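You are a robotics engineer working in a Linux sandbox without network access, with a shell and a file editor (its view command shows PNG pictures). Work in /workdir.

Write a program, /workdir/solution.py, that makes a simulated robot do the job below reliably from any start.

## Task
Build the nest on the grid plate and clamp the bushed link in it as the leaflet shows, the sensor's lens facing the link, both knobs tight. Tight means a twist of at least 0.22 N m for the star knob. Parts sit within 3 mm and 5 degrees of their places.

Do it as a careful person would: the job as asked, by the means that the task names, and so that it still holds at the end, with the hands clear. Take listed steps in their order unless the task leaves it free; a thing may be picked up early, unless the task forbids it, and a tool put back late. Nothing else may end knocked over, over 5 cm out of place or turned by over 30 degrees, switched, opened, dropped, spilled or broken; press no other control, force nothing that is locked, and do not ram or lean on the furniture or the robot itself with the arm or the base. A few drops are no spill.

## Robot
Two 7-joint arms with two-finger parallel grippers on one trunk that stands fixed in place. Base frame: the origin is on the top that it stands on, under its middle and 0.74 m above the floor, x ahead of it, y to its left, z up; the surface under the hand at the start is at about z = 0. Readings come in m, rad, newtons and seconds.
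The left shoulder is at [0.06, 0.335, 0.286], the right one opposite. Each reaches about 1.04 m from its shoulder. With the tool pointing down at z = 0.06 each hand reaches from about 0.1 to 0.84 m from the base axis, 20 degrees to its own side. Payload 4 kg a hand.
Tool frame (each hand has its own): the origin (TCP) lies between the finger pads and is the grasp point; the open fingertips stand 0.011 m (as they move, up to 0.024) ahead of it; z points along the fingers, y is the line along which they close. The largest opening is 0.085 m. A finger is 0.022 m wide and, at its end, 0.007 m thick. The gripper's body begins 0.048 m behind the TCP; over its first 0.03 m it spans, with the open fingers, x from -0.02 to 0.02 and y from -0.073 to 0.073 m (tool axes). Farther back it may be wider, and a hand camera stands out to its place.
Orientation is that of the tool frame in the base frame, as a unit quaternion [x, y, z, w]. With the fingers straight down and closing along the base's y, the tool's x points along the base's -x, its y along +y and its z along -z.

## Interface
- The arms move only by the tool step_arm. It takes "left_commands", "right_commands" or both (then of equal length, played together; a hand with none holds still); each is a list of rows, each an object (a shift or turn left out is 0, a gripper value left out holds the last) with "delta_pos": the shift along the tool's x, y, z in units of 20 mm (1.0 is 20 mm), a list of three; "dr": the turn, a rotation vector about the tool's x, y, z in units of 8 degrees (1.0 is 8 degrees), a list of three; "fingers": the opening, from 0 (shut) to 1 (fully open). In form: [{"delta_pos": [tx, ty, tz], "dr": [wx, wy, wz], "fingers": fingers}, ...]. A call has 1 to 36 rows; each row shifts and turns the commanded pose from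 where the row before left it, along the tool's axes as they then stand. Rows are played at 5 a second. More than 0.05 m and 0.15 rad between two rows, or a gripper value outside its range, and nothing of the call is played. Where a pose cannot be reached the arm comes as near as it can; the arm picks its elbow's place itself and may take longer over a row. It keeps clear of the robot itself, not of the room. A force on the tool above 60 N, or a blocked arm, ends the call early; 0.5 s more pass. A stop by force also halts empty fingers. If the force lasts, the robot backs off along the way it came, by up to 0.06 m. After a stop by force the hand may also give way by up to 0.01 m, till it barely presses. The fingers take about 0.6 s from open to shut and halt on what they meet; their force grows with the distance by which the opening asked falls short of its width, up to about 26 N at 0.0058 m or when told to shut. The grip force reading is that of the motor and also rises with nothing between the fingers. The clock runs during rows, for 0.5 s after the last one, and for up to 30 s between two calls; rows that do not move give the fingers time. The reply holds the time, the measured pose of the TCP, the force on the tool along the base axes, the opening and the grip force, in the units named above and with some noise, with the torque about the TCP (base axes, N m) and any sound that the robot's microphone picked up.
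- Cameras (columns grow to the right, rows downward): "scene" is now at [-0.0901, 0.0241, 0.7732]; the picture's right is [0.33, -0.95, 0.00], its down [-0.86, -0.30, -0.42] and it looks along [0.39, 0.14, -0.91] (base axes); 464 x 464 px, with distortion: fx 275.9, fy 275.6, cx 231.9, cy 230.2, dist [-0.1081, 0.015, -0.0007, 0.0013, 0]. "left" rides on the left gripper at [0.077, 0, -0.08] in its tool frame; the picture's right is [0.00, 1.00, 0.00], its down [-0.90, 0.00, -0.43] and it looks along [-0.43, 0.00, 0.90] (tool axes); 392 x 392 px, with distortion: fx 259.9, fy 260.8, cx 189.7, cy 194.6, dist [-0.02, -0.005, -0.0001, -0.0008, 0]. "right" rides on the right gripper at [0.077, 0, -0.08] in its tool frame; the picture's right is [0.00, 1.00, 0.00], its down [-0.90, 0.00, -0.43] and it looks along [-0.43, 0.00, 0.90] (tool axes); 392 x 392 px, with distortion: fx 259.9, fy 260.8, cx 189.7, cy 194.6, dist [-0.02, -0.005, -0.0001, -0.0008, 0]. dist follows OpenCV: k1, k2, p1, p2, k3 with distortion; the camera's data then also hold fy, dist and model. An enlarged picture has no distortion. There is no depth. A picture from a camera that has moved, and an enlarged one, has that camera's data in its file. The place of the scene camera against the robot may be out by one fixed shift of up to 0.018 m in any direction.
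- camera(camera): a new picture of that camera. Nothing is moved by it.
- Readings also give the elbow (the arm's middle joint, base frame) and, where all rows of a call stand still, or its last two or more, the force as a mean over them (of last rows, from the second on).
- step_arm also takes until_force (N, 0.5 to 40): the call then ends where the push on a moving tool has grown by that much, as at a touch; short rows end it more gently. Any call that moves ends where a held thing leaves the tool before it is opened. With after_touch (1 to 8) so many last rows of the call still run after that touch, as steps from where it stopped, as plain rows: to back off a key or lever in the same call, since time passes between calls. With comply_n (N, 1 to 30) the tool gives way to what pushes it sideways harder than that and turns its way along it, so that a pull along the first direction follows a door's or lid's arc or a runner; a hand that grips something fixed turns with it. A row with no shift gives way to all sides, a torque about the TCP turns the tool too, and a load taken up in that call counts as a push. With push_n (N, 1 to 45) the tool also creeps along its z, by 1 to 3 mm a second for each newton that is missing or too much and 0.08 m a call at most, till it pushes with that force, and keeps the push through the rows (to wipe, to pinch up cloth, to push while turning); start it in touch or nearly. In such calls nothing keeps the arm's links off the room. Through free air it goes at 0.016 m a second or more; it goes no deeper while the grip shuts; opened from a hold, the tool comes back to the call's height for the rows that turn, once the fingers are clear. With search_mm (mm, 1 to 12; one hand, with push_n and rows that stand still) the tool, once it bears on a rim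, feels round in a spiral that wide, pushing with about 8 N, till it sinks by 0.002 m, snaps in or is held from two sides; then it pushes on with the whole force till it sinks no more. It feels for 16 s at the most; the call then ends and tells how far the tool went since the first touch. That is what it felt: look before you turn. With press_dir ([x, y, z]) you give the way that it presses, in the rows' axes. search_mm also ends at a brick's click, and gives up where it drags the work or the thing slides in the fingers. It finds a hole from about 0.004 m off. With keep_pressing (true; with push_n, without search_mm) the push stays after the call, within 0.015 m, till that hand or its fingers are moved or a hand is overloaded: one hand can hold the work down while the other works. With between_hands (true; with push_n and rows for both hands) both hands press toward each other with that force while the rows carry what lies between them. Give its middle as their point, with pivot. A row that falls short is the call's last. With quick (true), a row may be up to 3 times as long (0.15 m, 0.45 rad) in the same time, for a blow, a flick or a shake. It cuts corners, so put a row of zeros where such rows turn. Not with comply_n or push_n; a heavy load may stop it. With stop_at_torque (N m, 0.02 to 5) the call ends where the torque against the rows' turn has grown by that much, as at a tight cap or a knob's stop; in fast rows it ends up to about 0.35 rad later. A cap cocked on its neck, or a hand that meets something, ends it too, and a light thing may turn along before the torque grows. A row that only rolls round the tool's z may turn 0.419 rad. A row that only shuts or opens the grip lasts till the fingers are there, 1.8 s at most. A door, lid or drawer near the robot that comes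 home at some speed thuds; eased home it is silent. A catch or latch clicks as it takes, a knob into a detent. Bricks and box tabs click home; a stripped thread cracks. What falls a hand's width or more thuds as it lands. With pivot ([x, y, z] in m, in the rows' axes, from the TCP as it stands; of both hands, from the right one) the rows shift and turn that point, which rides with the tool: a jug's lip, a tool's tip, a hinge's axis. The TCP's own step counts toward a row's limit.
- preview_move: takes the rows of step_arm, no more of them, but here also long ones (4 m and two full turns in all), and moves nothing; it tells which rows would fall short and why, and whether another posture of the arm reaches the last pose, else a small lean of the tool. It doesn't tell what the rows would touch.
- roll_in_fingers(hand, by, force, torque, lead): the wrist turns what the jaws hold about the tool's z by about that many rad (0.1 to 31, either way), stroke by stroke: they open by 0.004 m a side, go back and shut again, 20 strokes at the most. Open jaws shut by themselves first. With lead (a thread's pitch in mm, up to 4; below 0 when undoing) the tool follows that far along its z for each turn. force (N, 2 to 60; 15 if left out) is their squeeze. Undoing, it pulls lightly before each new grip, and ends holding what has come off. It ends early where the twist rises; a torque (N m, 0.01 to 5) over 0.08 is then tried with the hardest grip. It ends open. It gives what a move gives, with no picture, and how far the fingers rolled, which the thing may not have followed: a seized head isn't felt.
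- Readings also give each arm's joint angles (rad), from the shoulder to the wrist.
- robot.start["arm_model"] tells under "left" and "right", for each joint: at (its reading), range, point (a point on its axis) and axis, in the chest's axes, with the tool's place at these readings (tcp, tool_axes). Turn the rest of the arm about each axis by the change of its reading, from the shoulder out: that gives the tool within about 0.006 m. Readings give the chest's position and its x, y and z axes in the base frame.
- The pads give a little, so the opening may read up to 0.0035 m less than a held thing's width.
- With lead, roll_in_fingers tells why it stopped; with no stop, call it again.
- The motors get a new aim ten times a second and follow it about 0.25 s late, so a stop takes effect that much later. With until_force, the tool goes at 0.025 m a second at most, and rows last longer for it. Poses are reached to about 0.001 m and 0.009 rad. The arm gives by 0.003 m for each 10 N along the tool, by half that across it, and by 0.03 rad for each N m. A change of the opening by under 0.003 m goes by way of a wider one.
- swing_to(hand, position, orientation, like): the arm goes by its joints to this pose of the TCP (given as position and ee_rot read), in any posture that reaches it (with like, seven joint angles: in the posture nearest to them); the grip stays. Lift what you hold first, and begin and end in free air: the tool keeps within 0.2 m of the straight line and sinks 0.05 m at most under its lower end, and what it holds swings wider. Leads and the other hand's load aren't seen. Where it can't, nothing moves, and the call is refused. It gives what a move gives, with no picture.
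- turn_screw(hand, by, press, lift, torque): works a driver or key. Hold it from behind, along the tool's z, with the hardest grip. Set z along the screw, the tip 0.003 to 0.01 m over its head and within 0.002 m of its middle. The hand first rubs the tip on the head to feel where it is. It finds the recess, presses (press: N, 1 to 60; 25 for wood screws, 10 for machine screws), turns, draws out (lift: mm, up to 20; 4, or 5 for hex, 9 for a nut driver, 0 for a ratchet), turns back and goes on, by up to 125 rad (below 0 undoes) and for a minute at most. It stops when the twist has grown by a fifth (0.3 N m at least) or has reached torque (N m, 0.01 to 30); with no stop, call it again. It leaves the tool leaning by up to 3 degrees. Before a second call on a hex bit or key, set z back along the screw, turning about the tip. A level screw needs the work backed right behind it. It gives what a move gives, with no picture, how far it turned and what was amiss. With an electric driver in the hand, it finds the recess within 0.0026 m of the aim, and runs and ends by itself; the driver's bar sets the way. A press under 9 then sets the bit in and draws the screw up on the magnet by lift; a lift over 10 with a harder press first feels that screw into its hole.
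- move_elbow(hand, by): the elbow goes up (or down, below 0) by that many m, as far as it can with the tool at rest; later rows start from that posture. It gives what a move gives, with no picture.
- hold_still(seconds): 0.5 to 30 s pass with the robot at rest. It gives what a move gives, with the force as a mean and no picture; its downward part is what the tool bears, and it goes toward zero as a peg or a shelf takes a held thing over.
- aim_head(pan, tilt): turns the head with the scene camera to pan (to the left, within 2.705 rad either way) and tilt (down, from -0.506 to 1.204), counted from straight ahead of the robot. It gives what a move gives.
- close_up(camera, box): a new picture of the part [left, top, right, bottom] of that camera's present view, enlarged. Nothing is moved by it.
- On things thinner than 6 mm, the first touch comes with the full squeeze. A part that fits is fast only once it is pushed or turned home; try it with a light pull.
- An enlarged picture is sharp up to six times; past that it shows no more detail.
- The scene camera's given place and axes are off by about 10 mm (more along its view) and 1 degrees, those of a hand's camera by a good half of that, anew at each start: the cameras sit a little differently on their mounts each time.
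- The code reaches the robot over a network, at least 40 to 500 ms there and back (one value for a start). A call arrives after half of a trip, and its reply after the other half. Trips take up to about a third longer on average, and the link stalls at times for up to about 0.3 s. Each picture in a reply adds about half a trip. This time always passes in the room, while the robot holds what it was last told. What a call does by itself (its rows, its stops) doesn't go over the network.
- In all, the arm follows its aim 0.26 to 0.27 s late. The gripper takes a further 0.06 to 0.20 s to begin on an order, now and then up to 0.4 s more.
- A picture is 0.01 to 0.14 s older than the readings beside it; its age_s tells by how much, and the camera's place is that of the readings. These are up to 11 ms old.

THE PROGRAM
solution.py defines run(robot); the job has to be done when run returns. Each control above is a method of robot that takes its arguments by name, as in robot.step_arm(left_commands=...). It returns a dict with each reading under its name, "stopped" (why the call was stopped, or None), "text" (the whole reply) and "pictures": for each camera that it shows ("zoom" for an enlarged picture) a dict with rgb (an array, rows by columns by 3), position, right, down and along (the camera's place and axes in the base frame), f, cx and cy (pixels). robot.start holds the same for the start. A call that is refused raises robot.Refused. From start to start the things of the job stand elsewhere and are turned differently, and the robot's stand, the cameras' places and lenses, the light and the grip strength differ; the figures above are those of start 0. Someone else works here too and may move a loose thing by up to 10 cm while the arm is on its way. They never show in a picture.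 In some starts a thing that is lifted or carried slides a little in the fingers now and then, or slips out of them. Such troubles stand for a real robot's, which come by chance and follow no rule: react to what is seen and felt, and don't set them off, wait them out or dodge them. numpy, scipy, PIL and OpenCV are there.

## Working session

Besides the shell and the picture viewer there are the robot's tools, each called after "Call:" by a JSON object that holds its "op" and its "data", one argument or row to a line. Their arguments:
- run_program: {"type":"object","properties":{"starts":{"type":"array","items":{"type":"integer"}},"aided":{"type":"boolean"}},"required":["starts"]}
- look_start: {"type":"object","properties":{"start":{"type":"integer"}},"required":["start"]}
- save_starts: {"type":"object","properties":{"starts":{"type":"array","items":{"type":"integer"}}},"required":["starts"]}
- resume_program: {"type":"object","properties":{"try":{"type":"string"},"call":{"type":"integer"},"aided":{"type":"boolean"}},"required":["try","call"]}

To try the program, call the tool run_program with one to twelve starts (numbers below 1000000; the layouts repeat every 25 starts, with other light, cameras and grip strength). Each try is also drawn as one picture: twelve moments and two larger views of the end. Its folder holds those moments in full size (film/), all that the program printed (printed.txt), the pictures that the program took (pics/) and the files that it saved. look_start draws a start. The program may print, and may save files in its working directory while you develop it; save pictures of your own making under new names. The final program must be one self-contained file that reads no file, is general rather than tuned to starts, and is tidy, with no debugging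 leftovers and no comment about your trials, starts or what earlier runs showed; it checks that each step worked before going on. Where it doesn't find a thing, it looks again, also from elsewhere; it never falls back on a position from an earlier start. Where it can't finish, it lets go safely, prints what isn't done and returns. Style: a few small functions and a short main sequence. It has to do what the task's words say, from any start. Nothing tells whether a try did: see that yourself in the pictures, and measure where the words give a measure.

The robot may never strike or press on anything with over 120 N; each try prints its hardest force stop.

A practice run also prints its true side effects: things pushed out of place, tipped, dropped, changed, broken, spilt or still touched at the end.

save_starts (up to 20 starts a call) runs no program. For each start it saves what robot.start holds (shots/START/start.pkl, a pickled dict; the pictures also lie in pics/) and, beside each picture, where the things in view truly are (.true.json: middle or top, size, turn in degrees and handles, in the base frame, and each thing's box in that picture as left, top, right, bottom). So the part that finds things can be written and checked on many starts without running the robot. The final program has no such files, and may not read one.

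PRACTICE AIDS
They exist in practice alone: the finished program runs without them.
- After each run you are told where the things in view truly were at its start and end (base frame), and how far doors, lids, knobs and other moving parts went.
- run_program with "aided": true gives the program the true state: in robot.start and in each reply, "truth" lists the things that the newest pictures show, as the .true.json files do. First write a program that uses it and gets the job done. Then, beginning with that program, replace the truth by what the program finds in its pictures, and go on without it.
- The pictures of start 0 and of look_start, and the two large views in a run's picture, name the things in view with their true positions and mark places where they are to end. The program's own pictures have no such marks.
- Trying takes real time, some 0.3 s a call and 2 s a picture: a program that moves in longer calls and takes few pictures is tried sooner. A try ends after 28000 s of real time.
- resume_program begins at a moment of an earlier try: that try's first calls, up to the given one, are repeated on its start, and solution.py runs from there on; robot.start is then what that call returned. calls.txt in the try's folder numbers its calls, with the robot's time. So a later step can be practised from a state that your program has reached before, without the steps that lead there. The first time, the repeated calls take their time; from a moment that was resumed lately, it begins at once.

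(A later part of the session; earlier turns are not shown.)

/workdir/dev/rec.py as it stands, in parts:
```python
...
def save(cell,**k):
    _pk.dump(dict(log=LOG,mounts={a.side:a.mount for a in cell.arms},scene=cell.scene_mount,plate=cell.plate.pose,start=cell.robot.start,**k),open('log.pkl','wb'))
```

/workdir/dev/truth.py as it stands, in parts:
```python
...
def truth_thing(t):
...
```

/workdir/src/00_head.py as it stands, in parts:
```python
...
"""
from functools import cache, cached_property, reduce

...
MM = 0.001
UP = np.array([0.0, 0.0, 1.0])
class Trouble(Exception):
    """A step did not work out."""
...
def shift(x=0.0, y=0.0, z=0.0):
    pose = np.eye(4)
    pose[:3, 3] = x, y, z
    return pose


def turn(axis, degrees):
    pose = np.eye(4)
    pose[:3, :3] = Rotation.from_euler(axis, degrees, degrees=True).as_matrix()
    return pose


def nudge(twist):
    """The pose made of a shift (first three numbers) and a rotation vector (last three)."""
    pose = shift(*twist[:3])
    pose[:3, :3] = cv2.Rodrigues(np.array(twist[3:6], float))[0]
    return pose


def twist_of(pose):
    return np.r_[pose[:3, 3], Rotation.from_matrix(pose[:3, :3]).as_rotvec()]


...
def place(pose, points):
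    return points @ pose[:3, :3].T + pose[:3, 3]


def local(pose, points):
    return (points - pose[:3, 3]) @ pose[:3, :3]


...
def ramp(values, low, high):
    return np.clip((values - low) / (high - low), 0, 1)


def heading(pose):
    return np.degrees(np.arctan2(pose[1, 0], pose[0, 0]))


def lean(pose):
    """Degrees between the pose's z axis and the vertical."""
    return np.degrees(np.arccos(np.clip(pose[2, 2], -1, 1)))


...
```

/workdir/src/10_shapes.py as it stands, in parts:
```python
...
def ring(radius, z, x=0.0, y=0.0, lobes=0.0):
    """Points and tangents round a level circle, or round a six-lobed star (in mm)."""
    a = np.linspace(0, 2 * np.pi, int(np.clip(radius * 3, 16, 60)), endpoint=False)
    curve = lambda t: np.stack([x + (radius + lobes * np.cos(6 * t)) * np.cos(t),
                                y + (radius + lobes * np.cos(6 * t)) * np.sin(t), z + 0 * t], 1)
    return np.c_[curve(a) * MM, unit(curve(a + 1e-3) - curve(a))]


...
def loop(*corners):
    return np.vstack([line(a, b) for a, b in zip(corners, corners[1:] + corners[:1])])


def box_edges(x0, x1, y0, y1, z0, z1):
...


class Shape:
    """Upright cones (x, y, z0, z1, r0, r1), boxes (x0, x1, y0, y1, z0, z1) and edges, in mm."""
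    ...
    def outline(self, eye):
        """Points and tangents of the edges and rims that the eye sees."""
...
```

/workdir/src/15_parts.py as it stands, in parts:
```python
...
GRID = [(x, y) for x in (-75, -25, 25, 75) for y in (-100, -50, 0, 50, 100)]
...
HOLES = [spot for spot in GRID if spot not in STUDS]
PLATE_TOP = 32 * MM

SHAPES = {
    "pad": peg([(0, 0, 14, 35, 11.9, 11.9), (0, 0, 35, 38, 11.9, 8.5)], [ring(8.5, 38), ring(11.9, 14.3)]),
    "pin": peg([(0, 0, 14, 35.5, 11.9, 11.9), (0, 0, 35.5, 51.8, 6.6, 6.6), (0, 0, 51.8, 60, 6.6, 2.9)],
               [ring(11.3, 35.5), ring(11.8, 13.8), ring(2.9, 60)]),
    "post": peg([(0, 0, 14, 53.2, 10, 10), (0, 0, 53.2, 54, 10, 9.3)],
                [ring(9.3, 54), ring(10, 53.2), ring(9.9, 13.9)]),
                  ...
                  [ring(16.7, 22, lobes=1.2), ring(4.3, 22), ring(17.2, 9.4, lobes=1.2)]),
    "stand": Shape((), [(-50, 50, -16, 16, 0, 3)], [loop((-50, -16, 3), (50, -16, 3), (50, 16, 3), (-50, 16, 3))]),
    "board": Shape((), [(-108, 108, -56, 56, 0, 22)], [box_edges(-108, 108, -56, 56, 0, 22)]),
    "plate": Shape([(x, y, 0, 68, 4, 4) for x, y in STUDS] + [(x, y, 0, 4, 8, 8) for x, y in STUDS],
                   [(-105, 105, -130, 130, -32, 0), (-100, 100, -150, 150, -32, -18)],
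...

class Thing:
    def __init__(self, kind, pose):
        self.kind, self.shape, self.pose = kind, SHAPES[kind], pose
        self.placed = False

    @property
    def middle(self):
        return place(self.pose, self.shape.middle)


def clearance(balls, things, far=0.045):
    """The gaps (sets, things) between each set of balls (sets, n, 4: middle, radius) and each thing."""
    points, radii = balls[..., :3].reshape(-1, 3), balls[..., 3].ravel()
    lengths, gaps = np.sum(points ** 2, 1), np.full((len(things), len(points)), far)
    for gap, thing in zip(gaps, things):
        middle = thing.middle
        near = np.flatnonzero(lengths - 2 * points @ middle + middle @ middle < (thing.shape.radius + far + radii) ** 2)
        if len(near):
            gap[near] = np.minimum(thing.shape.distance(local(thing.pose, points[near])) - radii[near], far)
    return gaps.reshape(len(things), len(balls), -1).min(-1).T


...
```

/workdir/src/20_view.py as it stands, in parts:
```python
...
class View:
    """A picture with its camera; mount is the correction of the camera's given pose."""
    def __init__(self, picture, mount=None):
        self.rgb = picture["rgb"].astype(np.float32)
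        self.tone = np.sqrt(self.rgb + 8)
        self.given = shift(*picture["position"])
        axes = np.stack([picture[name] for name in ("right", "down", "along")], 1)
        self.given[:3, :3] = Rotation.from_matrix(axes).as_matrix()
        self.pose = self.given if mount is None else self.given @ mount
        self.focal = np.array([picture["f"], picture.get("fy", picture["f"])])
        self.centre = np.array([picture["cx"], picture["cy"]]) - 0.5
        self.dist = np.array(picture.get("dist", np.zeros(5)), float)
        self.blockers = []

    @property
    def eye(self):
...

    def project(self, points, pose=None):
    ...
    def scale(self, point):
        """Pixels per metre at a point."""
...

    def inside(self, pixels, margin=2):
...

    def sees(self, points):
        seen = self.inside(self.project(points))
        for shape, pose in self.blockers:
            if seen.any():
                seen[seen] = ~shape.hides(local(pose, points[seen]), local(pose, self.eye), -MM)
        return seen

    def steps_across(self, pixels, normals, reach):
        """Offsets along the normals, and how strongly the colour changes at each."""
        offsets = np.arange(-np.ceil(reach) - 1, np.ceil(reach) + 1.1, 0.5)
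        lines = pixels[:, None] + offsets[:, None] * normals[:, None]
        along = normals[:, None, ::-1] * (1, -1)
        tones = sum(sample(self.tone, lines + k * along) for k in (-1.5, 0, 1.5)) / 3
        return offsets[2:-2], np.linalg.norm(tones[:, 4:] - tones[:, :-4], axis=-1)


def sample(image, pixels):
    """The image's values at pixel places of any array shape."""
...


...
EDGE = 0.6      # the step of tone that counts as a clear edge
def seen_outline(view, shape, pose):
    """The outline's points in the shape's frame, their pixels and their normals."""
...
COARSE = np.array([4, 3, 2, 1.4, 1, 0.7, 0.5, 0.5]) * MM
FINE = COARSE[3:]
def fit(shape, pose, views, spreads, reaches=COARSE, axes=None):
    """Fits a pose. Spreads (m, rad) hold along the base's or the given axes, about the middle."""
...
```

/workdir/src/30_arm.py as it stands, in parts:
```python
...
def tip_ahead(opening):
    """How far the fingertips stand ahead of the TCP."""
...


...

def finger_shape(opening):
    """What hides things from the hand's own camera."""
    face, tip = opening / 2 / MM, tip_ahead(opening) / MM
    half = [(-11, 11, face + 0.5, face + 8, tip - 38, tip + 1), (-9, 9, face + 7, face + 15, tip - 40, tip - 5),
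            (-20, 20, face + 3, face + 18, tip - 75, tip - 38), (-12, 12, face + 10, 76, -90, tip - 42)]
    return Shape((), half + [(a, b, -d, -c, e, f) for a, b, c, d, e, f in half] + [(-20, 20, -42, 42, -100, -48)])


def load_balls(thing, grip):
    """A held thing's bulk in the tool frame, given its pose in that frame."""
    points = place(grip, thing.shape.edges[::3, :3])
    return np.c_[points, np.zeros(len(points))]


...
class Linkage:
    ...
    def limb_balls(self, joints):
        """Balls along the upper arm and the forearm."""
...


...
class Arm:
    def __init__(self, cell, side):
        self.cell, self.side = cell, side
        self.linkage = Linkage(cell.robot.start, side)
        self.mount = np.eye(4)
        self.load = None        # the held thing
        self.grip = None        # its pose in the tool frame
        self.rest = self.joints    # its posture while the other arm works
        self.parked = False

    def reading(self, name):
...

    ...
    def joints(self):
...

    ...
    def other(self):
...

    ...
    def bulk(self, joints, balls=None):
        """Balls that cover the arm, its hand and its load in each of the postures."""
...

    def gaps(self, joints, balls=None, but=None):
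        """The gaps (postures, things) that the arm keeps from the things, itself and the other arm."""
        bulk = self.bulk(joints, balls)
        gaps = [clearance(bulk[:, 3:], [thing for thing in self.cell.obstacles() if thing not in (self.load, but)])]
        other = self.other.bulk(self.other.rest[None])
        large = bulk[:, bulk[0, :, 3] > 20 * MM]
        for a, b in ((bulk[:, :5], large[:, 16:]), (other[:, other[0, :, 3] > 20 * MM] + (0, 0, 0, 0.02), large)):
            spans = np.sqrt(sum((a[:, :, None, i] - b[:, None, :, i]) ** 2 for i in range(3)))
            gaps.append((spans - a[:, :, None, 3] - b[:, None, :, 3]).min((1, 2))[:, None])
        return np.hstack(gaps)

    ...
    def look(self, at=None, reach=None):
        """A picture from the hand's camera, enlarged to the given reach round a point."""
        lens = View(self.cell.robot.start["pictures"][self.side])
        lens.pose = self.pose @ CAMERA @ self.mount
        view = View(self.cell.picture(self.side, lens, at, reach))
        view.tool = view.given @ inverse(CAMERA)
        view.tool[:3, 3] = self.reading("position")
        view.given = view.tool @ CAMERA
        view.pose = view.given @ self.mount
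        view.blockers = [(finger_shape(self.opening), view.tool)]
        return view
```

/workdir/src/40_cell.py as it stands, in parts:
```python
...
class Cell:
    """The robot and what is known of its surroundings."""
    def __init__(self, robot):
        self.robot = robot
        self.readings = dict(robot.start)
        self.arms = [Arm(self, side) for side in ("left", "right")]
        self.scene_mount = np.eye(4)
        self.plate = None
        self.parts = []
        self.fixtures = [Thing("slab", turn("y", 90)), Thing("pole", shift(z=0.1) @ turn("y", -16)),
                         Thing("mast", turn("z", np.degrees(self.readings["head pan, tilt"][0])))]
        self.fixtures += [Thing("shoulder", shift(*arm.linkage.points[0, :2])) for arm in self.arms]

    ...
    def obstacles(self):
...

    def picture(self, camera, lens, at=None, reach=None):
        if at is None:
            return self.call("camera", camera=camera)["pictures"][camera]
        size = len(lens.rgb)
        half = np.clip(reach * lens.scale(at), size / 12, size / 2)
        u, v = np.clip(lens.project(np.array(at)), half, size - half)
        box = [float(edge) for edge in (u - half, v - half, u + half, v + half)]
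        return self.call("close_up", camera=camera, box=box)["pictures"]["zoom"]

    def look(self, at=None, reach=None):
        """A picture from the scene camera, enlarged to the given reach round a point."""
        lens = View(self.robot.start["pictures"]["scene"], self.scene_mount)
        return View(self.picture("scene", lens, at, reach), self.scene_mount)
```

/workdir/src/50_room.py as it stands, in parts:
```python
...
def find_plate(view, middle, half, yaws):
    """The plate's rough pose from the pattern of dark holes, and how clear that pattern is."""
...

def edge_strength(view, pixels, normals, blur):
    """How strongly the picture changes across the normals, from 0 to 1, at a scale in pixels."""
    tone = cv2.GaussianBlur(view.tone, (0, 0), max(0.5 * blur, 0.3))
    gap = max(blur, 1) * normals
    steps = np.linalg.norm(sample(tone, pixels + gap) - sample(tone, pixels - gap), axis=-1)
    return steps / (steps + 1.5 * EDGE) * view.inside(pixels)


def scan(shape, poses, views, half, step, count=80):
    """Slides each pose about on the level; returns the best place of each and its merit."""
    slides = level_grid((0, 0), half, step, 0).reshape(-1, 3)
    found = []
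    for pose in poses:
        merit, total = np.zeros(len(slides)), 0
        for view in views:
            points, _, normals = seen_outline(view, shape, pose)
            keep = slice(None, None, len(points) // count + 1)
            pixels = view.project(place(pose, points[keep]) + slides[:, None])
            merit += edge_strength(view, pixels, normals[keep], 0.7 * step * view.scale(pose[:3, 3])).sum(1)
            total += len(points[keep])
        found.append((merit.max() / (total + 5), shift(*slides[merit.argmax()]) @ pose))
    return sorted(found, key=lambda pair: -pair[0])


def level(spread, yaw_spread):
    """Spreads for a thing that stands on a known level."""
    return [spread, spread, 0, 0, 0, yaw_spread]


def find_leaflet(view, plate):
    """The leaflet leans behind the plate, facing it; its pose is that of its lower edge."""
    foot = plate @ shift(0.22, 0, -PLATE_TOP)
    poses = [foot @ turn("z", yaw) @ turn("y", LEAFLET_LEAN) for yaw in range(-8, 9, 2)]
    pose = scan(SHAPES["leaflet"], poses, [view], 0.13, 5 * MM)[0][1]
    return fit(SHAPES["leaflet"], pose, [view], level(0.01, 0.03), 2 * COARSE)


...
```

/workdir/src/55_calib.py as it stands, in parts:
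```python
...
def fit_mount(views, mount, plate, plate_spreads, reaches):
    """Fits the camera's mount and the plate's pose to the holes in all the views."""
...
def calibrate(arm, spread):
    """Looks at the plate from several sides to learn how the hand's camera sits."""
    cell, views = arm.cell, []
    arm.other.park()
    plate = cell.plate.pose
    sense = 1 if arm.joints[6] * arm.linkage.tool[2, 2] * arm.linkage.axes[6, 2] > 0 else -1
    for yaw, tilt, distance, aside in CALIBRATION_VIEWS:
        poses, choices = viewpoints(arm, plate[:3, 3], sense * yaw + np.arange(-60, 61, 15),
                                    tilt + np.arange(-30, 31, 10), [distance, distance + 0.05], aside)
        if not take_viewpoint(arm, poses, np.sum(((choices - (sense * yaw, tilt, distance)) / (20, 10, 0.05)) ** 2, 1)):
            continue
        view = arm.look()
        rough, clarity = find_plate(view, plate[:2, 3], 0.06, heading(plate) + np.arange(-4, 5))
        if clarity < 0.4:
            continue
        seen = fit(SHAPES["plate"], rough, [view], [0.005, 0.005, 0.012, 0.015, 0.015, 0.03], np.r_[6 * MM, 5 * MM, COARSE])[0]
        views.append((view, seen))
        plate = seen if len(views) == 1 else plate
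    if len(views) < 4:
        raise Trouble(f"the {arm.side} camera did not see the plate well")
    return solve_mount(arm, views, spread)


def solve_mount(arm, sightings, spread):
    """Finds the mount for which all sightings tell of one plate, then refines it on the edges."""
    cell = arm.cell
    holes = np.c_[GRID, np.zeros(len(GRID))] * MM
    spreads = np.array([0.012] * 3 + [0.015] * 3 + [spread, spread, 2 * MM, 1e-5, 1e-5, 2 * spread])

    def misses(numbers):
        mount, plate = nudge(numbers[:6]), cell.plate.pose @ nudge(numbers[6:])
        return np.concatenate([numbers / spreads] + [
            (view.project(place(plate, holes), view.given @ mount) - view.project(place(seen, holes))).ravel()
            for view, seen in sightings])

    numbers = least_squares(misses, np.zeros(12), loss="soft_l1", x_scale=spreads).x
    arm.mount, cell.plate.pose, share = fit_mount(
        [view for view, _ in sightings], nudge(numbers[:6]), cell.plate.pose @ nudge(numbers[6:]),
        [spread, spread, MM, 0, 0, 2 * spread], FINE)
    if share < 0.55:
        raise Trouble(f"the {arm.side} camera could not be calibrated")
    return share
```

View /workdir/v/a.png

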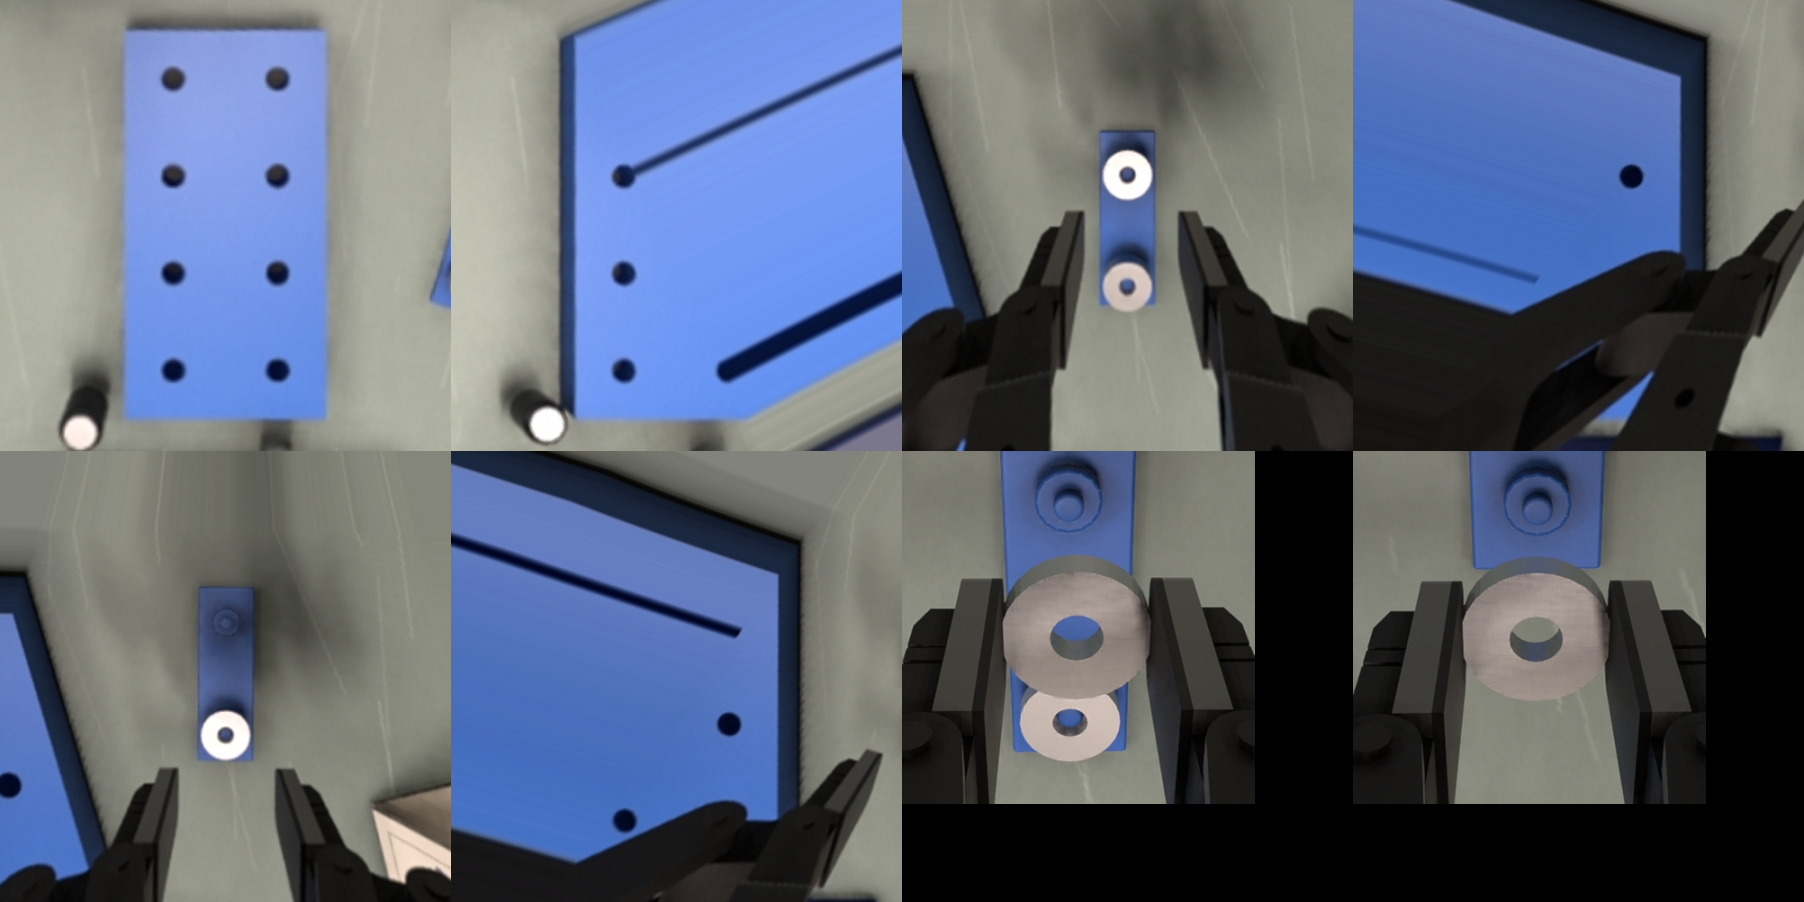

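```bash
cd /workdir && python3 - <<'E'
p='src/15_parts.py'; s=open(p).read()
old=s[s.index('    "stand": Shape'):s.index('    "plate": Shape')]
new='''    "stand": Shape([(x, 0, 3, z, r, r) for x in (-30, 30) for z, r in ((7.9, 7.5), (12, 3.3))],
                   [(-48, 48, -15, 15, 0, 3)], [loop((-48, -15, 3), (48, -15, 3), (48, 15, 3), (-48, 15, 3))]),
    "board": Shape((), [(-108, 108, -56, 56, 0, 22)],
                   [box_edges(-108, 108, -56, 56, 0, 22)] + [ring(6, 22, x, y) for x, y in BOARD_HOLES]),
'''
s=s.replace(old,new)
s=s.replace("PLATE_TOP = 32","BOARD_HOLES = [(x, y) for x in (-81, -27, 27, 81) for y in (-29, 29)]\nPLATE_TOP = 32")
old=s[s.index("class Thing:"):s.index("def clearance(")]
new='''# What is loose on the bench: how many, their paint, and the turn that leaves them as they are.
Kind = namedtuple("Kind", "count tint period")
KINDS = {"board": Kind(1, "blue", 180), "stand": Kind(1, "blue", 180), "link": Kind(1, "pale", 360),
         "strap": Kind(2, "black", 180), "bush": Kind(1, "orange", 0), "knob": Kind(2, "yellow", 60),
         "sensor": Kind(1, "yellow", 360), "pin": Kind(2, "yellow", 0), "pad": Kind(3, "black", 0),
         "washer": Kind(2, "pale", 0), "post": Kind(2, "pale", 0)}


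class Thing:
    def __init__(self, kind, pose):
        self.kind, self.shape, self.pose = kind, SHAPES[kind], pose
        self.placed = False
        self.sharpness = 0.0    # pixels per metre in the picture that gave its pose
        self.views = []         # the close views of a thing that does not stand upright

    @property
    def middle(self):
        return place(self.pose, self.shape.middle)

    def hides(self, points, eye, depth=0.0):
        hidden, way = np.zeros(len(points), bool), eye - points
        along = np.clip(np.sum((self.middle - points) * way, 1) / np.sum(way ** 2, 1), 0, 1)
        near = np.sum((points + along[:, None] * way - self.middle) ** 2, 1) < (self.shape.radius - depth) ** 2
        if near.any():
            hidden[near] = self.shape.hides(local(self.pose, points[near]), local(self.pose, eye), depth)
        return hidden


'''
s=s.replace(old,new); open(p,'w').write(s)
p='src/00_head.py'; s=open(p).read()
s=s.replace("from functools","from collections import namedtuple\nfrom functools"); open(p,'w').write(s)

p='src/20_view.py'; s=open(p).read()
s=s.replace('''        self.blockers = []

''','''        self.white = np.full(3, 170.0)      # how the plate looks to this camera
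        self.hand = []                      # the fingers,
        self.limbs = np.zeros((0, 4))       # the arms
        self.things = []                    # and the things that may be in the way
        self.blurs = {}

''')
old=s[s.index("    def sees(self"):s.index("    def steps_across(")]
new='''    def sees(self, points, margin=0.0):
        """Which points are in the picture, with the margin between their line of sight and all else."""
        seen = self.inside(self.project(points))
        for thing in self.hand + self.things:
            if seen.any():
                seen[seen] = ~thing.hides(points[seen], self.eye, -margin * (thing.kind != "slab"))
        rays, balls = points[seen] - self.eye, self.limbs[:, :3] - self.eye
        lengths = np.linalg.norm(rays, axis=1, keepdims=True)
        along = rays / lengths @ balls.T
        hit = np.sum(balls ** 2, 1) - along ** 2 < (self.limbs[:, 3] + margin) ** 2
        seen[seen] = ~(hit & (along > 0) & (along < lengths)).any(1)
        return seen

    def blurred(self, blur):
        level = round(2 * np.log2(max(blur, 0.3)))
        if level not in self.blurs:
            self.blurs[level] = cv2.GaussianBlur(self.tone, (0, 0), 2 ** (level / 2))
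        return self.blurs[level]

    @cached_property
    def tints(self):
        """How much each pixel looks like each paint; black and pale are judged against the ground."""
        reach = 0.045 * self.scale(self.eye + self.pose[:3, 2] * self.eye[2] / max(-self.pose[2, 2], 0.5))
        small = cv2.resize(self.rgb.astype(np.uint8), (64, 64), interpolation=cv2.INTER_AREA)
        ground = cv2.resize(cv2.medianBlur(small, 2 * int(np.clip(reach * 64 / len(self.rgb), 3, 24)) + 1), self.rgb.shape[:2])
        light = np.log((cv2.GaussianBlur(self.rgb, (0, 0), 0.8) + 6) / (self.white + 6))
        red, green, blue = np.moveaxis(light, -1, 0)
        above = np.moveaxis(light - np.log((ground + 6.0) / (self.white + 6)), -1, 0)
        orange = ramp(red - green, 0.3, 0.5) * ramp((red - green) / np.maximum(green - blue, 0.05), 0.5, 0.8)
        tints = {"orange": orange, "yellow": ramp(green - blue, 0.35, 0.6) * (1 - orange),
                 "blue": ramp(blue - red, 0.3, 0.55)}
        plain = 1 - np.maximum.reduce(list(tints.values()))
        tints["black"] = ramp(-above[1], 0.4, 0.7) * plain
        tints["pale"] = (plain - tints["black"]) * np.maximum.reduce([
            ramp(above[1], 0.12, 0.3), 0.5 * ramp(-above[1], 0.15, 0.35),
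            ramp(above[0] + above[2] - 2 * above[1], 0.06, 0.14)])
        return {name: tint.astype(np.float32) for name, tint in tints.items()}

'''
s=s.replace(old,new)
s+='''

def edge_strength(view, pixels, normals, blur):
    """How strongly the picture changes across the normals, from 0 to 1, at a scale in pixels."""
    tone, gap = view.blurred(0.5 * blur), max(blur, 1) * normals
    steps = np.sqrt((sample(tone, pixels + gap) - sample(tone, pixels - gap)) ** 2 @ np.ones(3, np.float32))
    return steps / (steps + 1.5 * EDGE)


def scan(shape, poses, views, slides, step, tint=None):
    """Tries each pose at each slide. Returns the merit and best place of each, the best first."""
    found = []
    for pose in poses:
        middle, merit, total = place(pose, shape.middle), np.zeros(len(slides)), 5
        for view in views:
            _, pixels, normals = seen_outline(view, shape, pose)
            keep = slice(None, None, len(pixels) // 60 + 1)
            moves = (view.project(middle + slides) - view.project(middle))[:, None]
            merits = edge_strength(view, pixels[keep] + moves, normals[keep], 0.7 * step * view.scale(middle))
            if tint:
                merits += 0.5 * sample(view.tints[tint], view.project(place(pose, shape.core)) + moves).mean(1)[:, None]
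            merit, total = merit + merits.sum(1), total + merits.shape[1]
        found.append((merit.max() / total, shift(*slides[merit.argmax()]) @ pose))
    return sorted(found, key=lambda pair: -pair[0])


def lattice(half, step, rise=0.0):
    """Shifts in all directions on the level, and up and down by the rise."""
    ticks = lambda reach: step * np.arange(-round(reach / step), round(reach / step) + 1)
    return np.stack(np.meshgrid(ticks(half), ticks(half), ticks(rise), indexing="ij"), -1).reshape(-1, 3)


def level(spread, yaw_spread):
    """Spreads for a thing that stands on a known level."""
    return [spread, spread, 0, 0, 0, yaw_spread]
'''
open(p,'w').write(s)

p='src/50_room.py'; s=open(p).read()
old=s[s.index("def edge_strength("):s.index("def find_leaflet(")]
s=s.replace(old,'')
s=s.replace('[view], 0.13, 5 * MM)[0][1]','[view], lattice(0.13, 5 * MM), 5 * MM)[0][1]')
open(p,'w').write(s)

p='src/30_arm.py'; s=open(p).read()
old=s[s.index("def finger_shape("):s.index("def load_balls(")]
new='''def fingers(tool, opening):
    """What hides things from the hand's own camera."""
    face, tip = opening / 2 / MM, tip_ahead(opening) / MM
    half = [(-12, 12, face - 0.3, face + 9, tip - 38, tip + 2), (-10, 10, face + 6, face + 16, tip - 40, tip - 4),
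            (-21, 21, face + 2, face + 19, tip - 75, tip - 37), (-13, 13, face + 9, 77, -90, tip - 41)]
    boxes = half + [(a, b, -d, -c, e, f) for a, b, c, d, e, f in half] + [(-21, 21, -43, 43, -100, -47)]
    return Thing("fingers", tool, Shape((), boxes))


'''
s=s.replace(old,new)
s=s.replace('''        view.blockers = [(finger_shape(self.opening), view.tool)]
''','''        view.white, view.hand = self.white, [fingers(view.tool, self.opening)]
        view.limbs = np.vstack([self.linkage.limb_balls(self.joints[None])[0, :12], self.other.limbs()])
''')
s=s.replace('''    def gaps(self''','''    def limbs(self):
        """The large balls of the arm as it stands."""
        balls = self.bulk(self.joints[None])[0]
        return balls[balls[:, 3] > 7 * MM] + (0, 0, 0, 5 * MM)

    def gaps(self''')
s=s.replace("        self.mount = np.eye(4)\n","        self.mount, self.white = np.eye(4), np.full(3, 170.0)\n")
open(p,'w').write(s)
p='src/15_parts.py'; s=open(p).read()
s=s.replace('''    def __init__(self, kind, pose):
        self.kind, self.shape, self.pose = kind, SHAPES[kind], pose''','''    def __init__(self, kind, pose, shape=None):
        self.kind, self.shape, self.pose = kind, shape or SHAPES[kind], pose''')
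open(p,'w').write(s)
p='src/40_cell.py'; s=open(p).read()
s=s.replace("        self.scene_mount = np.eye(4)\n","        self.mount, self.white = np.eye(4), np.full(3, 170.0)\n")
s=s.replace('''        lens = View(self.robot.start["pictures"]["scene"], self.scene_mount)
        return View(self.picture("scene", lens, at, reach), self.scene_mount)
''','''        lens = View(self.robot.start["pictures"]["scene"], self.mount)
        view = View(self.picture("scene", lens, at, reach), self.mount)
        view.white, view.limbs = self.white, np.vstack([arm.limbs() for arm in self.arms])
        return view
''')
open(p,'w').write(s)
E
sed -i 's/cell.scene_mount/cell.mount/' dev/rec.py
cat > src/60_find.py <<'E'


# ---------------------------------------------------------------- recognising the loose things

WORK_AREA = np.array([[-0.36, -0.62], [0.39, 0.62]])       # in the plate's frame
SURE = 0.55         # the share of an outline that has to be met


def ground(cell, points, but=None):
    """The height of what lies under each point: the bench, the plate, the board or the stand."""
    heights = np.zeros(len(points))
    for thing in cell.obstacles():
        if thing.kind in ("plate", "board", "stand") and thing is not but:
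            x, y, _ = local(thing.pose, points).T
            for x0, x1, y0, y1, _, top in thing.shape.boxes:
                over = (x > x0) & (x < x1) & (y > y0) & (y < y1)
                heights[over] = np.maximum(heights[over], thing.pose[2, 3] + top)
    return heights


def rested(cell, kind, pose):
    """The pose, raised or lowered till the thing rests on the ground."""
    shape = SHAPES[kind]
    points = place(pose, np.vstack([shape.edges[:, :3], [0, 0, 0]]))
    heights = np.zeros(len(points)) if KINDS[kind].tint == "blue" else ground(cell, points)
    drop = np.min(points[:, 2] - heights)
    for stand in cell.of_kind("stand") if kind == "washer" and lean(pose) < 1 else ():
        if np.hypot(*(np.abs(local(stand.pose, pose[:3, 3])[:2]) - (0.03, 0))) < 7 * MM:
            drop = pose[2, 3] - 8 * MM
    return shift(z=-drop) @ pose


def bench_points(cell, step):
    """A grid of points on the ground all over the work area."""
    x, y = np.meshgrid(*[np.arange(low, high, step) for low, high in WORK_AREA.T], indexing="ij")
    points = place(cell.plate.pose, np.stack([x, y, 0 * x], -1))
    points[..., 2] = ground(cell, points.reshape(-1, 3)).reshape(x.shape)
    return points


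def seeds(cell, view, kind):
    """Points on the ground behind which the view shows an unexplained patch of the kind's paint."""
    step, tint = 3 * MM, KINDS[kind].tint
    points = bench_points(cell, step)
    pixels = view.project(points)
    paint = sample(view.tints[tint], pixels) * view.inside(pixels)
    if kind == "pad":
        paint += 0.5 * sample(view.tints["pale"], pixels) * (ndimage.maximum_filter(paint, 5) > 0.5)
    painted = paint > 0.1
    spots = points[painted] + 3 * MM * UP
    view.things = cell.obstacles()
    open_ = view.sees(spots, 2.5 * MM)
    for thing, holes, radius in [(cell.plate, GRID, 12)] + [(board, BOARD_HOLES, 9) for board in cell.of_kind("board")]:
        spans = np.linalg.norm(local(thing.pose, spots)[:, None, :2] - np.array(holes) * MM, axis=-1)
        open_ &= (spans.min(1) > radius * MM) | (tint in ("yellow", "orange"))
    paint[painted] *= open_ & ((tint != "blue") | (spots[:, 2] < 4 * MM))
    blur = np.clip(0.3 * np.sqrt(np.prod(np.sort(SHAPES[kind].size)[1:])), 6 * MM, 0.02)
    paint = ndimage.gaussian_filter(paint, blur / step)
    peaks = (paint == ndimage.maximum_filter(paint, int(3 * blur / step))) & (paint > 0.2)
    return points[peaks][np.argsort(-paint[peaks])[:6]]


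def attitudes(kind, upright):
    """The ways a thing may be turned: upright, or any other way that it can come to rest."""
    period, length = KINDS[kind].period, SHAPES[kind].size.max()
    step = np.clip(np.degrees(0.014 / length), 4, 15)
    if upright:
        return [turn("z", yaw) for yaw in np.arange(0, period or 1, step)]
    if kind == "link":
        leans = [turn("y", a) @ turn("x", b) for a in (-16, 0, 16) for b in (-35, 0, 35, 90, -90, 165)]
    elif kind == "strap":
        leans = [turn("x", a) @ turn("y", b) for a in (0, 12, 25, 40) for b in (0, 45, 90, 135)]
    else:
        leans = [turn("y", a) @ turn("z", b) for a in ((15, 35, 60, 90) if kind == "washer" else range(15, 181, 19))
                 for b in {"sensor": (0, 22, 45, 68), "knob": (0, 30)}.get(kind, [0])]
    return [turn("z", yaw) @ pose for pose in leans for yaw in np.arange(0, 360, 1.3 * step)]


def spreads_for(kind, upright, wide=1.0):
    """How far a fit may move a thing, along and about its own axes."""
    spin = 0.1 * bool(KINDS[kind].period)
    return wide * np.array(level(4 * MM, spin) if upright else [4 * MM] * 3 + [0.15, 0.15, spin])


def refit(kind, pose, views, upright, reaches=COARSE):
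    return fit(SHAPES[kind], pose, views, spreads_for(kind, upright), reaches, axes=pose)


def in_sight(view, kind, pose):
    """The share of a thing's outline that the view shows."""
    return view.sees(place(pose, SHAPES[kind].outline(local(pose, view.eye))[:, :3])).mean()


def filled(views, kind, pose):
    """How much of the thing's picture has its paint."""
    core = place(pose, SHAPES[kind].core)
    values = np.concatenate([sample(view.tints[KINDS[kind].tint], view.project(core))[view.sees(core)] for view in views])
    return values.sum() / (len(values) + 1)


def recognise(cell, views, kind, seed, upright):
    """The best reading of a patch in the first view as a thing of this kind: (share, pose) or None."""
    shape, sight = SHAPES[kind], views[0].eye - seed
    poses = []
    for attitude in attitudes(kind, upright):
        pose = attitude @ shift(*-shape.middle * (kind != "link", kind != "link", 1))
        height = rested(cell, kind, shift(*seed) @ pose)[2, 3] - pose[2, 3] - seed[2]
        poses.append(rested(cell, kind, shift(*seed + sight * height / sight[2]) @ pose))
    step = np.clip(0.05 * shape.size.max(), 2.5 * MM, 5 * MM)
    slides = lattice(max(0.014, 0.4 * shape.size.max()), step, 0 if upright or len(views) < 2 else 3 * step)
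    for view in views:
        view.things = cell.obstacles()
    readings = []
    for merit, pose in scan(shape, poses, views, slides, step, KINDS[kind].tint)[:2 if upright else 5]:
        if merit > 0.4:
            pose, share = refit(kind, rested(cell, kind, pose) if upright else pose, views, upright)
            fill, shown = filled(views, kind, pose), max(in_sight(view, kind, pose) for view in views)
            if fill > (0.2 if KINDS[kind].tint in ("pale", "black") else 0.4) and shown > (0.4 if kind == "board" else 0.6):
                readings.append((share, pose, fill, shown, merit))
    return max(readings, key=lambda reading: reading[0], default=None)
E
python3 - <<'E'
p='/workdir/src/40_cell.py'; s=open(p).read()
s=s.replace('''    def picture(self''','''    def of_kind(self, kind):
        return [part for part in self.parts if part.kind == kind]

    def picture(self''')
open(p,'w').write(s)
p='/workdir/src/55_calib.py'; s=open(p).read()
old=s[s.index("def solve_mount("):]
new='''def solve_mount(cell, camera, sightings, spread):
    """Finds the mount for which all sightings tell of one plate, then refines it on the edges."""
    holes = np.c_[GRID, np.zeros(len(GRID))] * MM
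    plate_spreads = np.array([spread, spread, min(spread, MM), 0, 0, 2 * spread])
    spreads = np.r_[[0.012] * 3, [0.015] * 3, plate_spreads + 1e-6]

    def misses(numbers):
        mount, plate = nudge(numbers[:6]), cell.plate.pose @ nudge(numbers[6:])
        return np.concatenate([numbers / spreads] + [
            (view.project(place(plate, holes), view.given @ mount) - view.project(place(seen, holes))).ravel()
            for view, seen in sightings])

    numbers = least_squares(misses, np.zeros(12), loss="soft_l1", x_scale=spreads).x
    views = [view for view, _ in sightings]
    camera.mount, cell.plate.pose, share = fit_mount(
        views, nudge(numbers[:6]), cell.plate.pose @ nudge(numbers[6:]), list(plate_spreads), FINE)
    if share < 0.55:
        raise Trouble("a camera could not be calibrated")
    top = place(cell.plate.pose, lattice(0.09, 0.01))
    camera.white = np.median(np.vstack([sample(view.rgb, view.project(top[view.sees(top)])) for view in views]), 0)


def sight_plate(cell, view):
    """Where the view alone puts the plate; None if it does not show it clearly."""
    plate = cell.plate.pose
    rough, clarity = find_plate(view, plate[:2, 3], 0.06, heading(plate) + np.arange(-4, 5))
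    if clarity < 0.4:
        return None
    return fit(SHAPES["plate"], rough, [view], [0.005, 0.005, 0.012, 0.015, 0.015, 0.03], np.r_[6 * MM, 5 * MM, COARSE])[0]


def calibrate_scene(cell):
    view = cell.look(cell.plate.pose[:3, 3], 0.2)
    seen = sight_plate(cell, view)
    if seen is None:
        raise Trouble("the scene camera did not see the plate well")
    solve_mount(cell, cell, [(view, seen)], 0.0)
'''
s=s.replace(old,new)
old=s[s.index("        view = arm.look()\n"):s.index("    if len(views) < 4")]
new='''        view = arm.look()
        seen = sight_plate(cell, view)
        if seen is not None:
            views.append((view, seen))
            plate = seen if len(views) == 1 else plate
'''
s=s.replace(old,new).replace("    return solve_mount(arm, views, spread)","    solve_mount(cell, arm, views, spread)")
open(p,'w').write(s)
E
cat > dev/lv.py <<'E'
exec(open('/workdir/dev/truth.py').read())
class R0: pass
def views_of(run):
    d=pickle.load(open(f'/workdir/runs/{run}/log.pkl','rb')); out=[]
    r=R0(); r.start=d['start']; cell=Cell(r); cell.plate=Thing('plate',d['plate']); d['cell']=cell
    cell.fixtures=[cell.plate if k=='plate' else Thing(k,p) for k,p,_ in d['log'][-1]['things'] if k not in KINDS]
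    top=place(cell.plate.pose,lattice(.09,.01)); W={}
    for e in d['log']:
        v=View(e['pic']); v.e=e; v.tag=e['tag']; v.cam=e['cam']; v.zoom=not np.any(v.dist); cell.readings.update(e['rd'])
        if e['cam']=='scene':
            if v.zoom and 'scene' not in W:
                solve_mount(cell,cell,[(v,sight_plate(cell,v))],0.); W['scene']=cell.white
            v.pose=v.given@cell.mount; v.limbs=np.vstack([a.limbs() for a in cell.arms])
        else:
            a=cell.arms[e['cam']=='right']
            v.tool=e['tool']; v.given=e['given']; v.pose=v.given@d['mounts'][e['cam']]
            v.hand=[fingers(v.tool,a.opening)]; v.limbs=np.vstack([a.linkage.limb_balls(a.joints[None])[0,:12],a.other.limbs()])
            if e['cam'] not in W: W[e['cam']]=np.median(sample(v.rgb,v.project(top)),0)
        v.white=W.get(e['cam'],v.white); out.append(v)
    return d,out
def truths(V):
    out=[]
    for v in V:
        for t in v.e['rd'].get('truth',[]):
            x=truth_thing(t)
            if x and not any(p.kind==x.kind and np.linalg.norm(p.middle-x.middle)<.015 for p in out): out.append(x)
    return out
E
cat > dev/t3.py <<'E'
exec(open('/workdir/dev/load.py').read()); exec(open('/workdir/dev/lv.py').read())
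for run in sys.argv[1:]:
    d,V=views_of(run); cell=d['cell']
    V=[v for v in V if v.tag=='survey' or v.tag=='scene' and v.zoom]; T=truths(V)
    print(run,len(V),twist_of(cell.mount)*1000,[(t.kind) for t in T if lean(t.pose)>5])
    for kind in KINDS:
        t0=time.time(); R=[];n=0
        for v in V:
            for s in seeds(cell,v,kind):
                n+=1; r=recognise(cell,[v],kind,s,True)
                if r:
                    x=Thing(kind,r[1]); e=min([np.linalg.norm(x.middle-t.middle) for t in T if t.kind==kind],default=1)
                    R.append((r[0],e,v.cam[0],x,r))
        R.sort(key=lambda r:-r[0])
        for r in R:
            if r[0]>SURE and len(cell.of_kind(kind))<KINDS[kind].count and all(np.linalg.norm(r[3].middle-p.middle)>.02 for p in cell.parts) and r[1]<.012: cell.parts.append(r[3])
        print(' ',kind,len(cell.of_kind(kind)),'/',sum(t.kind==kind for t in T),n,'seeds %.1fs'%(time.time()-t0),'OK',' '.join('%s%.2f(%.0f)'%(r[2],r[0],r[1]*1000) for r in R if r[1]<.012),'BAD',' '.join('%s%.2f/%.2f'%(r[2],r[0],r[4][2]) for r in R if r[1]>=.012 and r[0]>.3)[:80])
E
export OMP_NUM_THREADS=1 OPENBLAS_NUM_THREADS=1; (python3 dev/t3.py 007_start0 006_start7 > /tmp/a.txt 2>&1 & python3 dev/t3.py 007_start2 006_start8 > /tmp/b.txt 2>&1; wait); cat /tmp/a.txt /tmp/b.txt
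```

```text
007_start0 12 [-3.231  9.913 -2.545 14.67  15.218 20.432] []
  board 1 / 1 14 seeds 14.9s OK s0.94(0) l0.93(0) l0.93(0) s0.92(0) s0.91(0) s0.89(0) BAD l0.74/0.91 s0.37/0.63 l0.34/0.46
  stand 1 / 1 6 seeds 2.9s OK s0.57(4) s0.52(8) s0.52(8) l0.50(4) BAD 
  link 1 / 1 23 seeds 62.3s OK s0.82(1) s0.82(1) BAD s0.32/0.26 l0.31/0.45 s0.30/0.35
  strap 2 / 2 9 seeds 4.9s OK s0.91(0) s0.91(0) s0.91(0) BAD s0.34/0.38
  bush 0 / 1 3 seeds 1.0s OK  BAD 
  knob 2 / 2 16 seeds 3.9s OK s0.81(1) s0.77(0) s0.77(1) s0.69(0) s0.67(0) BAD l0.49/0.76 l0.47/0.94 s0.40/0.65 l0.40/0.56 s0.37/0.71 l0.36/0.71 s0.35/0.79 s0.
  sensor 1 / 1 11 seeds 5.1s OK s0.92(1) s0.92(1) s0.92(1) s0.91(1) l0.78(1) BAD l0.63/0.60 l0.49/0.95 l0.46/0.90 s0.41/0.95 s0.41/0.88
  pin 2 / 2 5 seeds 1.5s OK l0.85(1) l0.83(0) s0.82(1) s0.82(1) l0.79(1) BAD 
  pad 3 / 3 14 seeds 2.3s OK l0.89(1) l0.88(0) l0.87(0) s0.85(1) l0.82(0) l0.76(0) BAD l0.39/0.44 l0.32/0.32 l0.32/0.23 s0.30/0.31
  washer 2 / 2 57 seeds 6.6s OK s0.89(7) s0.87(7) s0.87(7) l0.82(0) s0.82(7) l0.78(1) BAD s0.44/0.68 l0.44/0.72 s0.40/0.63 s0.38/0.38 l0.35/0.21 s0.33/0.37 l0.33/0.70 s0.
  post 2 / 2 49 seeds 6.7s OK s0.76(1) s0.75(1) s0.73(1) BAD l0.75/0.52 s0.55/0.96 s0.54/0.96 s0.50/0.86 l0.48/0.70 s0.44/0.67 s0.43/0.62 s0.
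006_start7 16 [-1.863  3.437 -5.536  6.202  3.801 -2.443] ['sensor', 'pin']
  board 1 / 1 12 seeds 13.5s OK l0.92(0) l0.91(0) l0.87(0) s0.84(0) s0.83(0) BAD l0.50/0.53
  stand 1 / 1 7 seeds 3.4s OK s0.61(2) s0.60(2) s0.59(2) l0.54(3) l0.52(3) BAD 
  link 1 / 1 13 seeds 36.3s OK s0.79(1) s0.77(1) s0.76(1) BAD 
  strap 2 / 2 18 seeds 8.8s OK s0.94(1) s0.93(1) s0.93(0) s0.92(1) s0.92(0) BAD s0.42/0.23 s0.37/0.24 s0.34/0.47 s0.34/0.48 s0.33/0.47 s0.32/0.49 s0.32/0.51 s0.
  bush 1 / 1 2 seeds 1.0s OK l0.82(0) BAD 
  knob 2 / 2 22 seeds 5.2s OK s0.80(1) s0.78(0) s0.77(0) s0.77(1) s0.74(1) BAD s0.50/0.98 s0.45/0.98 s0.45/0.98 s0.41/0.78 s0.41/0.80 l0.40/0.48 s0.40/0.88 s0.
  sensor 0 / 1 15 seeds 7.8s OK  BAD s0.52/0.95 s0.52/0.95 s0.50/0.94 s0.50/0.93 s0.46/0.98 s0.46/0.97 l0.45/0.58 s0.
  pin 1 / 2 15 seeds 2.6s OK s0.83(0) s0.83(0) s0.82(0) s0.81(0) BAD l0.50/0.44 s0.44/0.98 s0.39/0.87 s0.39/0.98 l0.39/0.83 s0.38/0.98 s0.38/0.87 s0.
  pad 3 / 3 30 seeds 3.8s OK s0.92(0) s0.91(0) s0.90(0) s0.90(0) s0.89(1) s0.88(0) s0.88(0) l0.87(1) s0.86(1) s0.85(1) s0.85(1) l0.75(1) BAD s0.52/0.24 l0.48/0.24 s0.45/0.30 s0.42/0.35 s0.41/0.39 s0.40/0.28 s0.39/0.27 l0.
  washer 2 / 2 57 seeds 6.3s OK s0.92(6) s0.92(6) l0.89(0) l0.83(0) l0.83(0) l0.77(0) BAD l0.60/0.53 s0.48/0.43 s0.45/0.52 s0.43/0.37 s0.42/0.36 s0.41/0.48 s0.40/0.47 s0.
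  post 2 / 2 43 seeds 5.3s OK s0.79(0) s0.78(0) s0.78(0) s0.77(1) s0.76(0) s0.76(1) s0.75(0) s0.74(1) l0.72(0) BAD s0.60/0.20 s0.59/0.21 s0.54/0.97 l0.51/0.89 l0.43/0.89 s0.37/0.41 s0.36/0.62 s0.
007_start2 12 [ -6.256  -2.946 -10.858  -5.535   7.731  -2.079] []
  board 0 / 0 14 seeds 14.9s OK  BAD s0.96/0.96 l0.96/0.96 l0.93/0.97 s0.93/0.97 l0.93/0.95 s0.93/0.97 s0.90/0.97 l0.
  stand 0 / 0 16 seeds 6.6s OK  BAD l0.61/0.46 l0.55/0.64 s0.51/0.70 s0.51/0.67 s0.50/0.69 s0.44/0.98 s0.43/0.68 s0.
  link 1 / 1 22 seeds 57.5s OK s0.86(0) s0.86(0) s0.85(0) BAD 
  strap 2 / 2 13 seeds 5.9s OK s0.90(1) s0.87(1) s0.87(1) s0.87(1) s0.87(1) BAD s0.41/0.44 s0.40/0.45 s0.33/0.25 s0.33/0.25
  bush 1 / 1 5 seeds 1.0s OK s0.88(1) s0.87(1) s0.87(1) l0.47(12) BAD 
  knob 2 / 2 19 seeds 4.4s OK s0.72(0) s0.67(1) s0.65(0) s0.63(0) l0.63(1) s0.60(0) BAD l0.48/0.81 s0.44/0.81 l0.43/0.53 s0.39/0.79 s0.35/0.86 s0.35/0.79 s0.34/0.76 s0.
  sensor 1 / 1 12 seeds 5.5s OK s0.83(1) s0.64(1) s0.63(1) s0.61(3) BAD l0.52/0.67 l0.48/0.93 s0.48/0.87 s0.43/0.92 s0.43/0.93 s0.39/0.88 s0.37/0.93
  pin 2 / 2 7 seeds 1.3s OK s0.80(1) s0.80(1) l0.79(0) s0.79(1) s0.79(1) s0.78(1) l0.50(6) BAD 
  pad 3 / 3 22 seeds 2.8s OK l0.89(0) l0.87(1) s0.84(0) s0.83(0) s0.83(0) s0.82(1) s0.81(0) s0.81(1) s0.80(0) s0.79(1) l0.57(11) s0.45(4) BAD s0.84/0.33 l0.47/0.35 l0.38/0.95 l0.36/0.28
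  washer 2 / 2 58 seeds 5.9s OK l0.88(9) s0.87(11) l0.87(8) s0.87(11) s0.86(11) s0.86(11) s0.86(11) s0.86(11) s0.85(11) l0.84(9) l0.83(9) BAD s0.44/0.58 s0.43/0.64 l0.41/0.27 l0.38/0.56 l0.36/0.65 s0.35/0.32 s0.35/0.68 s0.
  post 2 / 2 44 seeds 5.3s OK l0.75(1) s0.74(0) s0.73(0) s0.71(0) s0.69(0) l0.67(1) BAD s0.63/0.34 s0.53/0.27 s0.46/0.24 l0.44/0.85 s0.43/0.88 l0.39/0.83 s0.34/0.70 s0.
006_start8 16 [  1.716   0.529   1.807  -2.758  14.574 -11.   ] ['sensor']
  board 0 / 0 14 seeds 15.3s OK  BAD l0.89/0.97 l0.88/0.98 s0.86/0.96 s0.84/0.97 s0.84/0.95 l0.82/0.97 l0.33/0.55
  stand 1 / 1 15 seeds 6.5s OK s0.60(9) l0.50(2) s0.47(9) s0.46(11) BAD s0.50/0.98 s0.48/0.98 s0.46/0.98 s0.46/0.97 s0.44/0.98 s0.43/0.98 l0.41/0.98 l0.
  link 1 / 1 22 seeds 57.4s OK s0.79(1) s0.79(1) s0.75(1) BAD 
  strap 2 / 2 19 seeds 9.1s OK s0.94(1) s0.94(0) s0.93(1) s0.93(0) s0.92(1) s0.92(1) s0.90(1) s0.89(1) s0.89(1) BAD s0.30/0.55
  bush 1 / 1 5 seeds 1.3s OK s0.89(1) s0.89(1) l0.76(1) BAD 
  knob 2 / 2 14 seeds 3.4s OK s0.83(1) s0.81(1) s0.78(1) BAD l0.41/0.77 l0.38/0.74 s0.36/0.95 s0.35/0.94 l0.34/0.79 s0.34/0.93 s0.34/0.93 l0.
  sensor 0 / 1 11 seeds 5.7s OK s0.39(11) BAD l0.50/0.96 l0.48/0.94 s0.46/0.79 l0.45/0.89 s0.44/0.91 s0.44/0.89 s0.38/0.83 s0.
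  pin 2 / 2 11 seeds 1.8s OK s0.79(1) s0.79(1) l0.76(1) l0.75(1) l0.72(1) BAD s0.41/0.85 s0.34/0.83 s0.32/0.86 l0.31/0.94
  pad 3 / 3 26 seeds 3.4s OK s0.96(0) s0.96(0) s0.95(0) s0.95(1) s0.94(0) s0.93(1) s0.93(1) s0.92(1) s0.53(5) BAD l0.45/0.80 l0.41/0.38 l0.34/0.37 s0.32/0.35 s0.30/0.40
  washer 2 / 2 70 seeds 7.0s OK s0.92(6) l0.88(5) l0.86(5) s0.83(7) s0.82(7) s0.81(7) l0.75(6) BAD s0.65/0.80 s0.62/0.81 s0.57/0.81 s0.46/0.96 s0.44/0.62 s0.42/0.92 l0.40/0.90 s0.
  post 2 / 2 58 seeds 6.4s OK l0.84(1) l0.75(0) s0.74(1) s0.73(1) s0.72(1) s0.71(1) s0.66(1) s0.63(1) BAD s0.52/0.76 s0.52/0.78 s0.51/0.81 s0.50/0.96 s0.47/0.94 s0.46/0.78 s0.46/0.84 s0.
```

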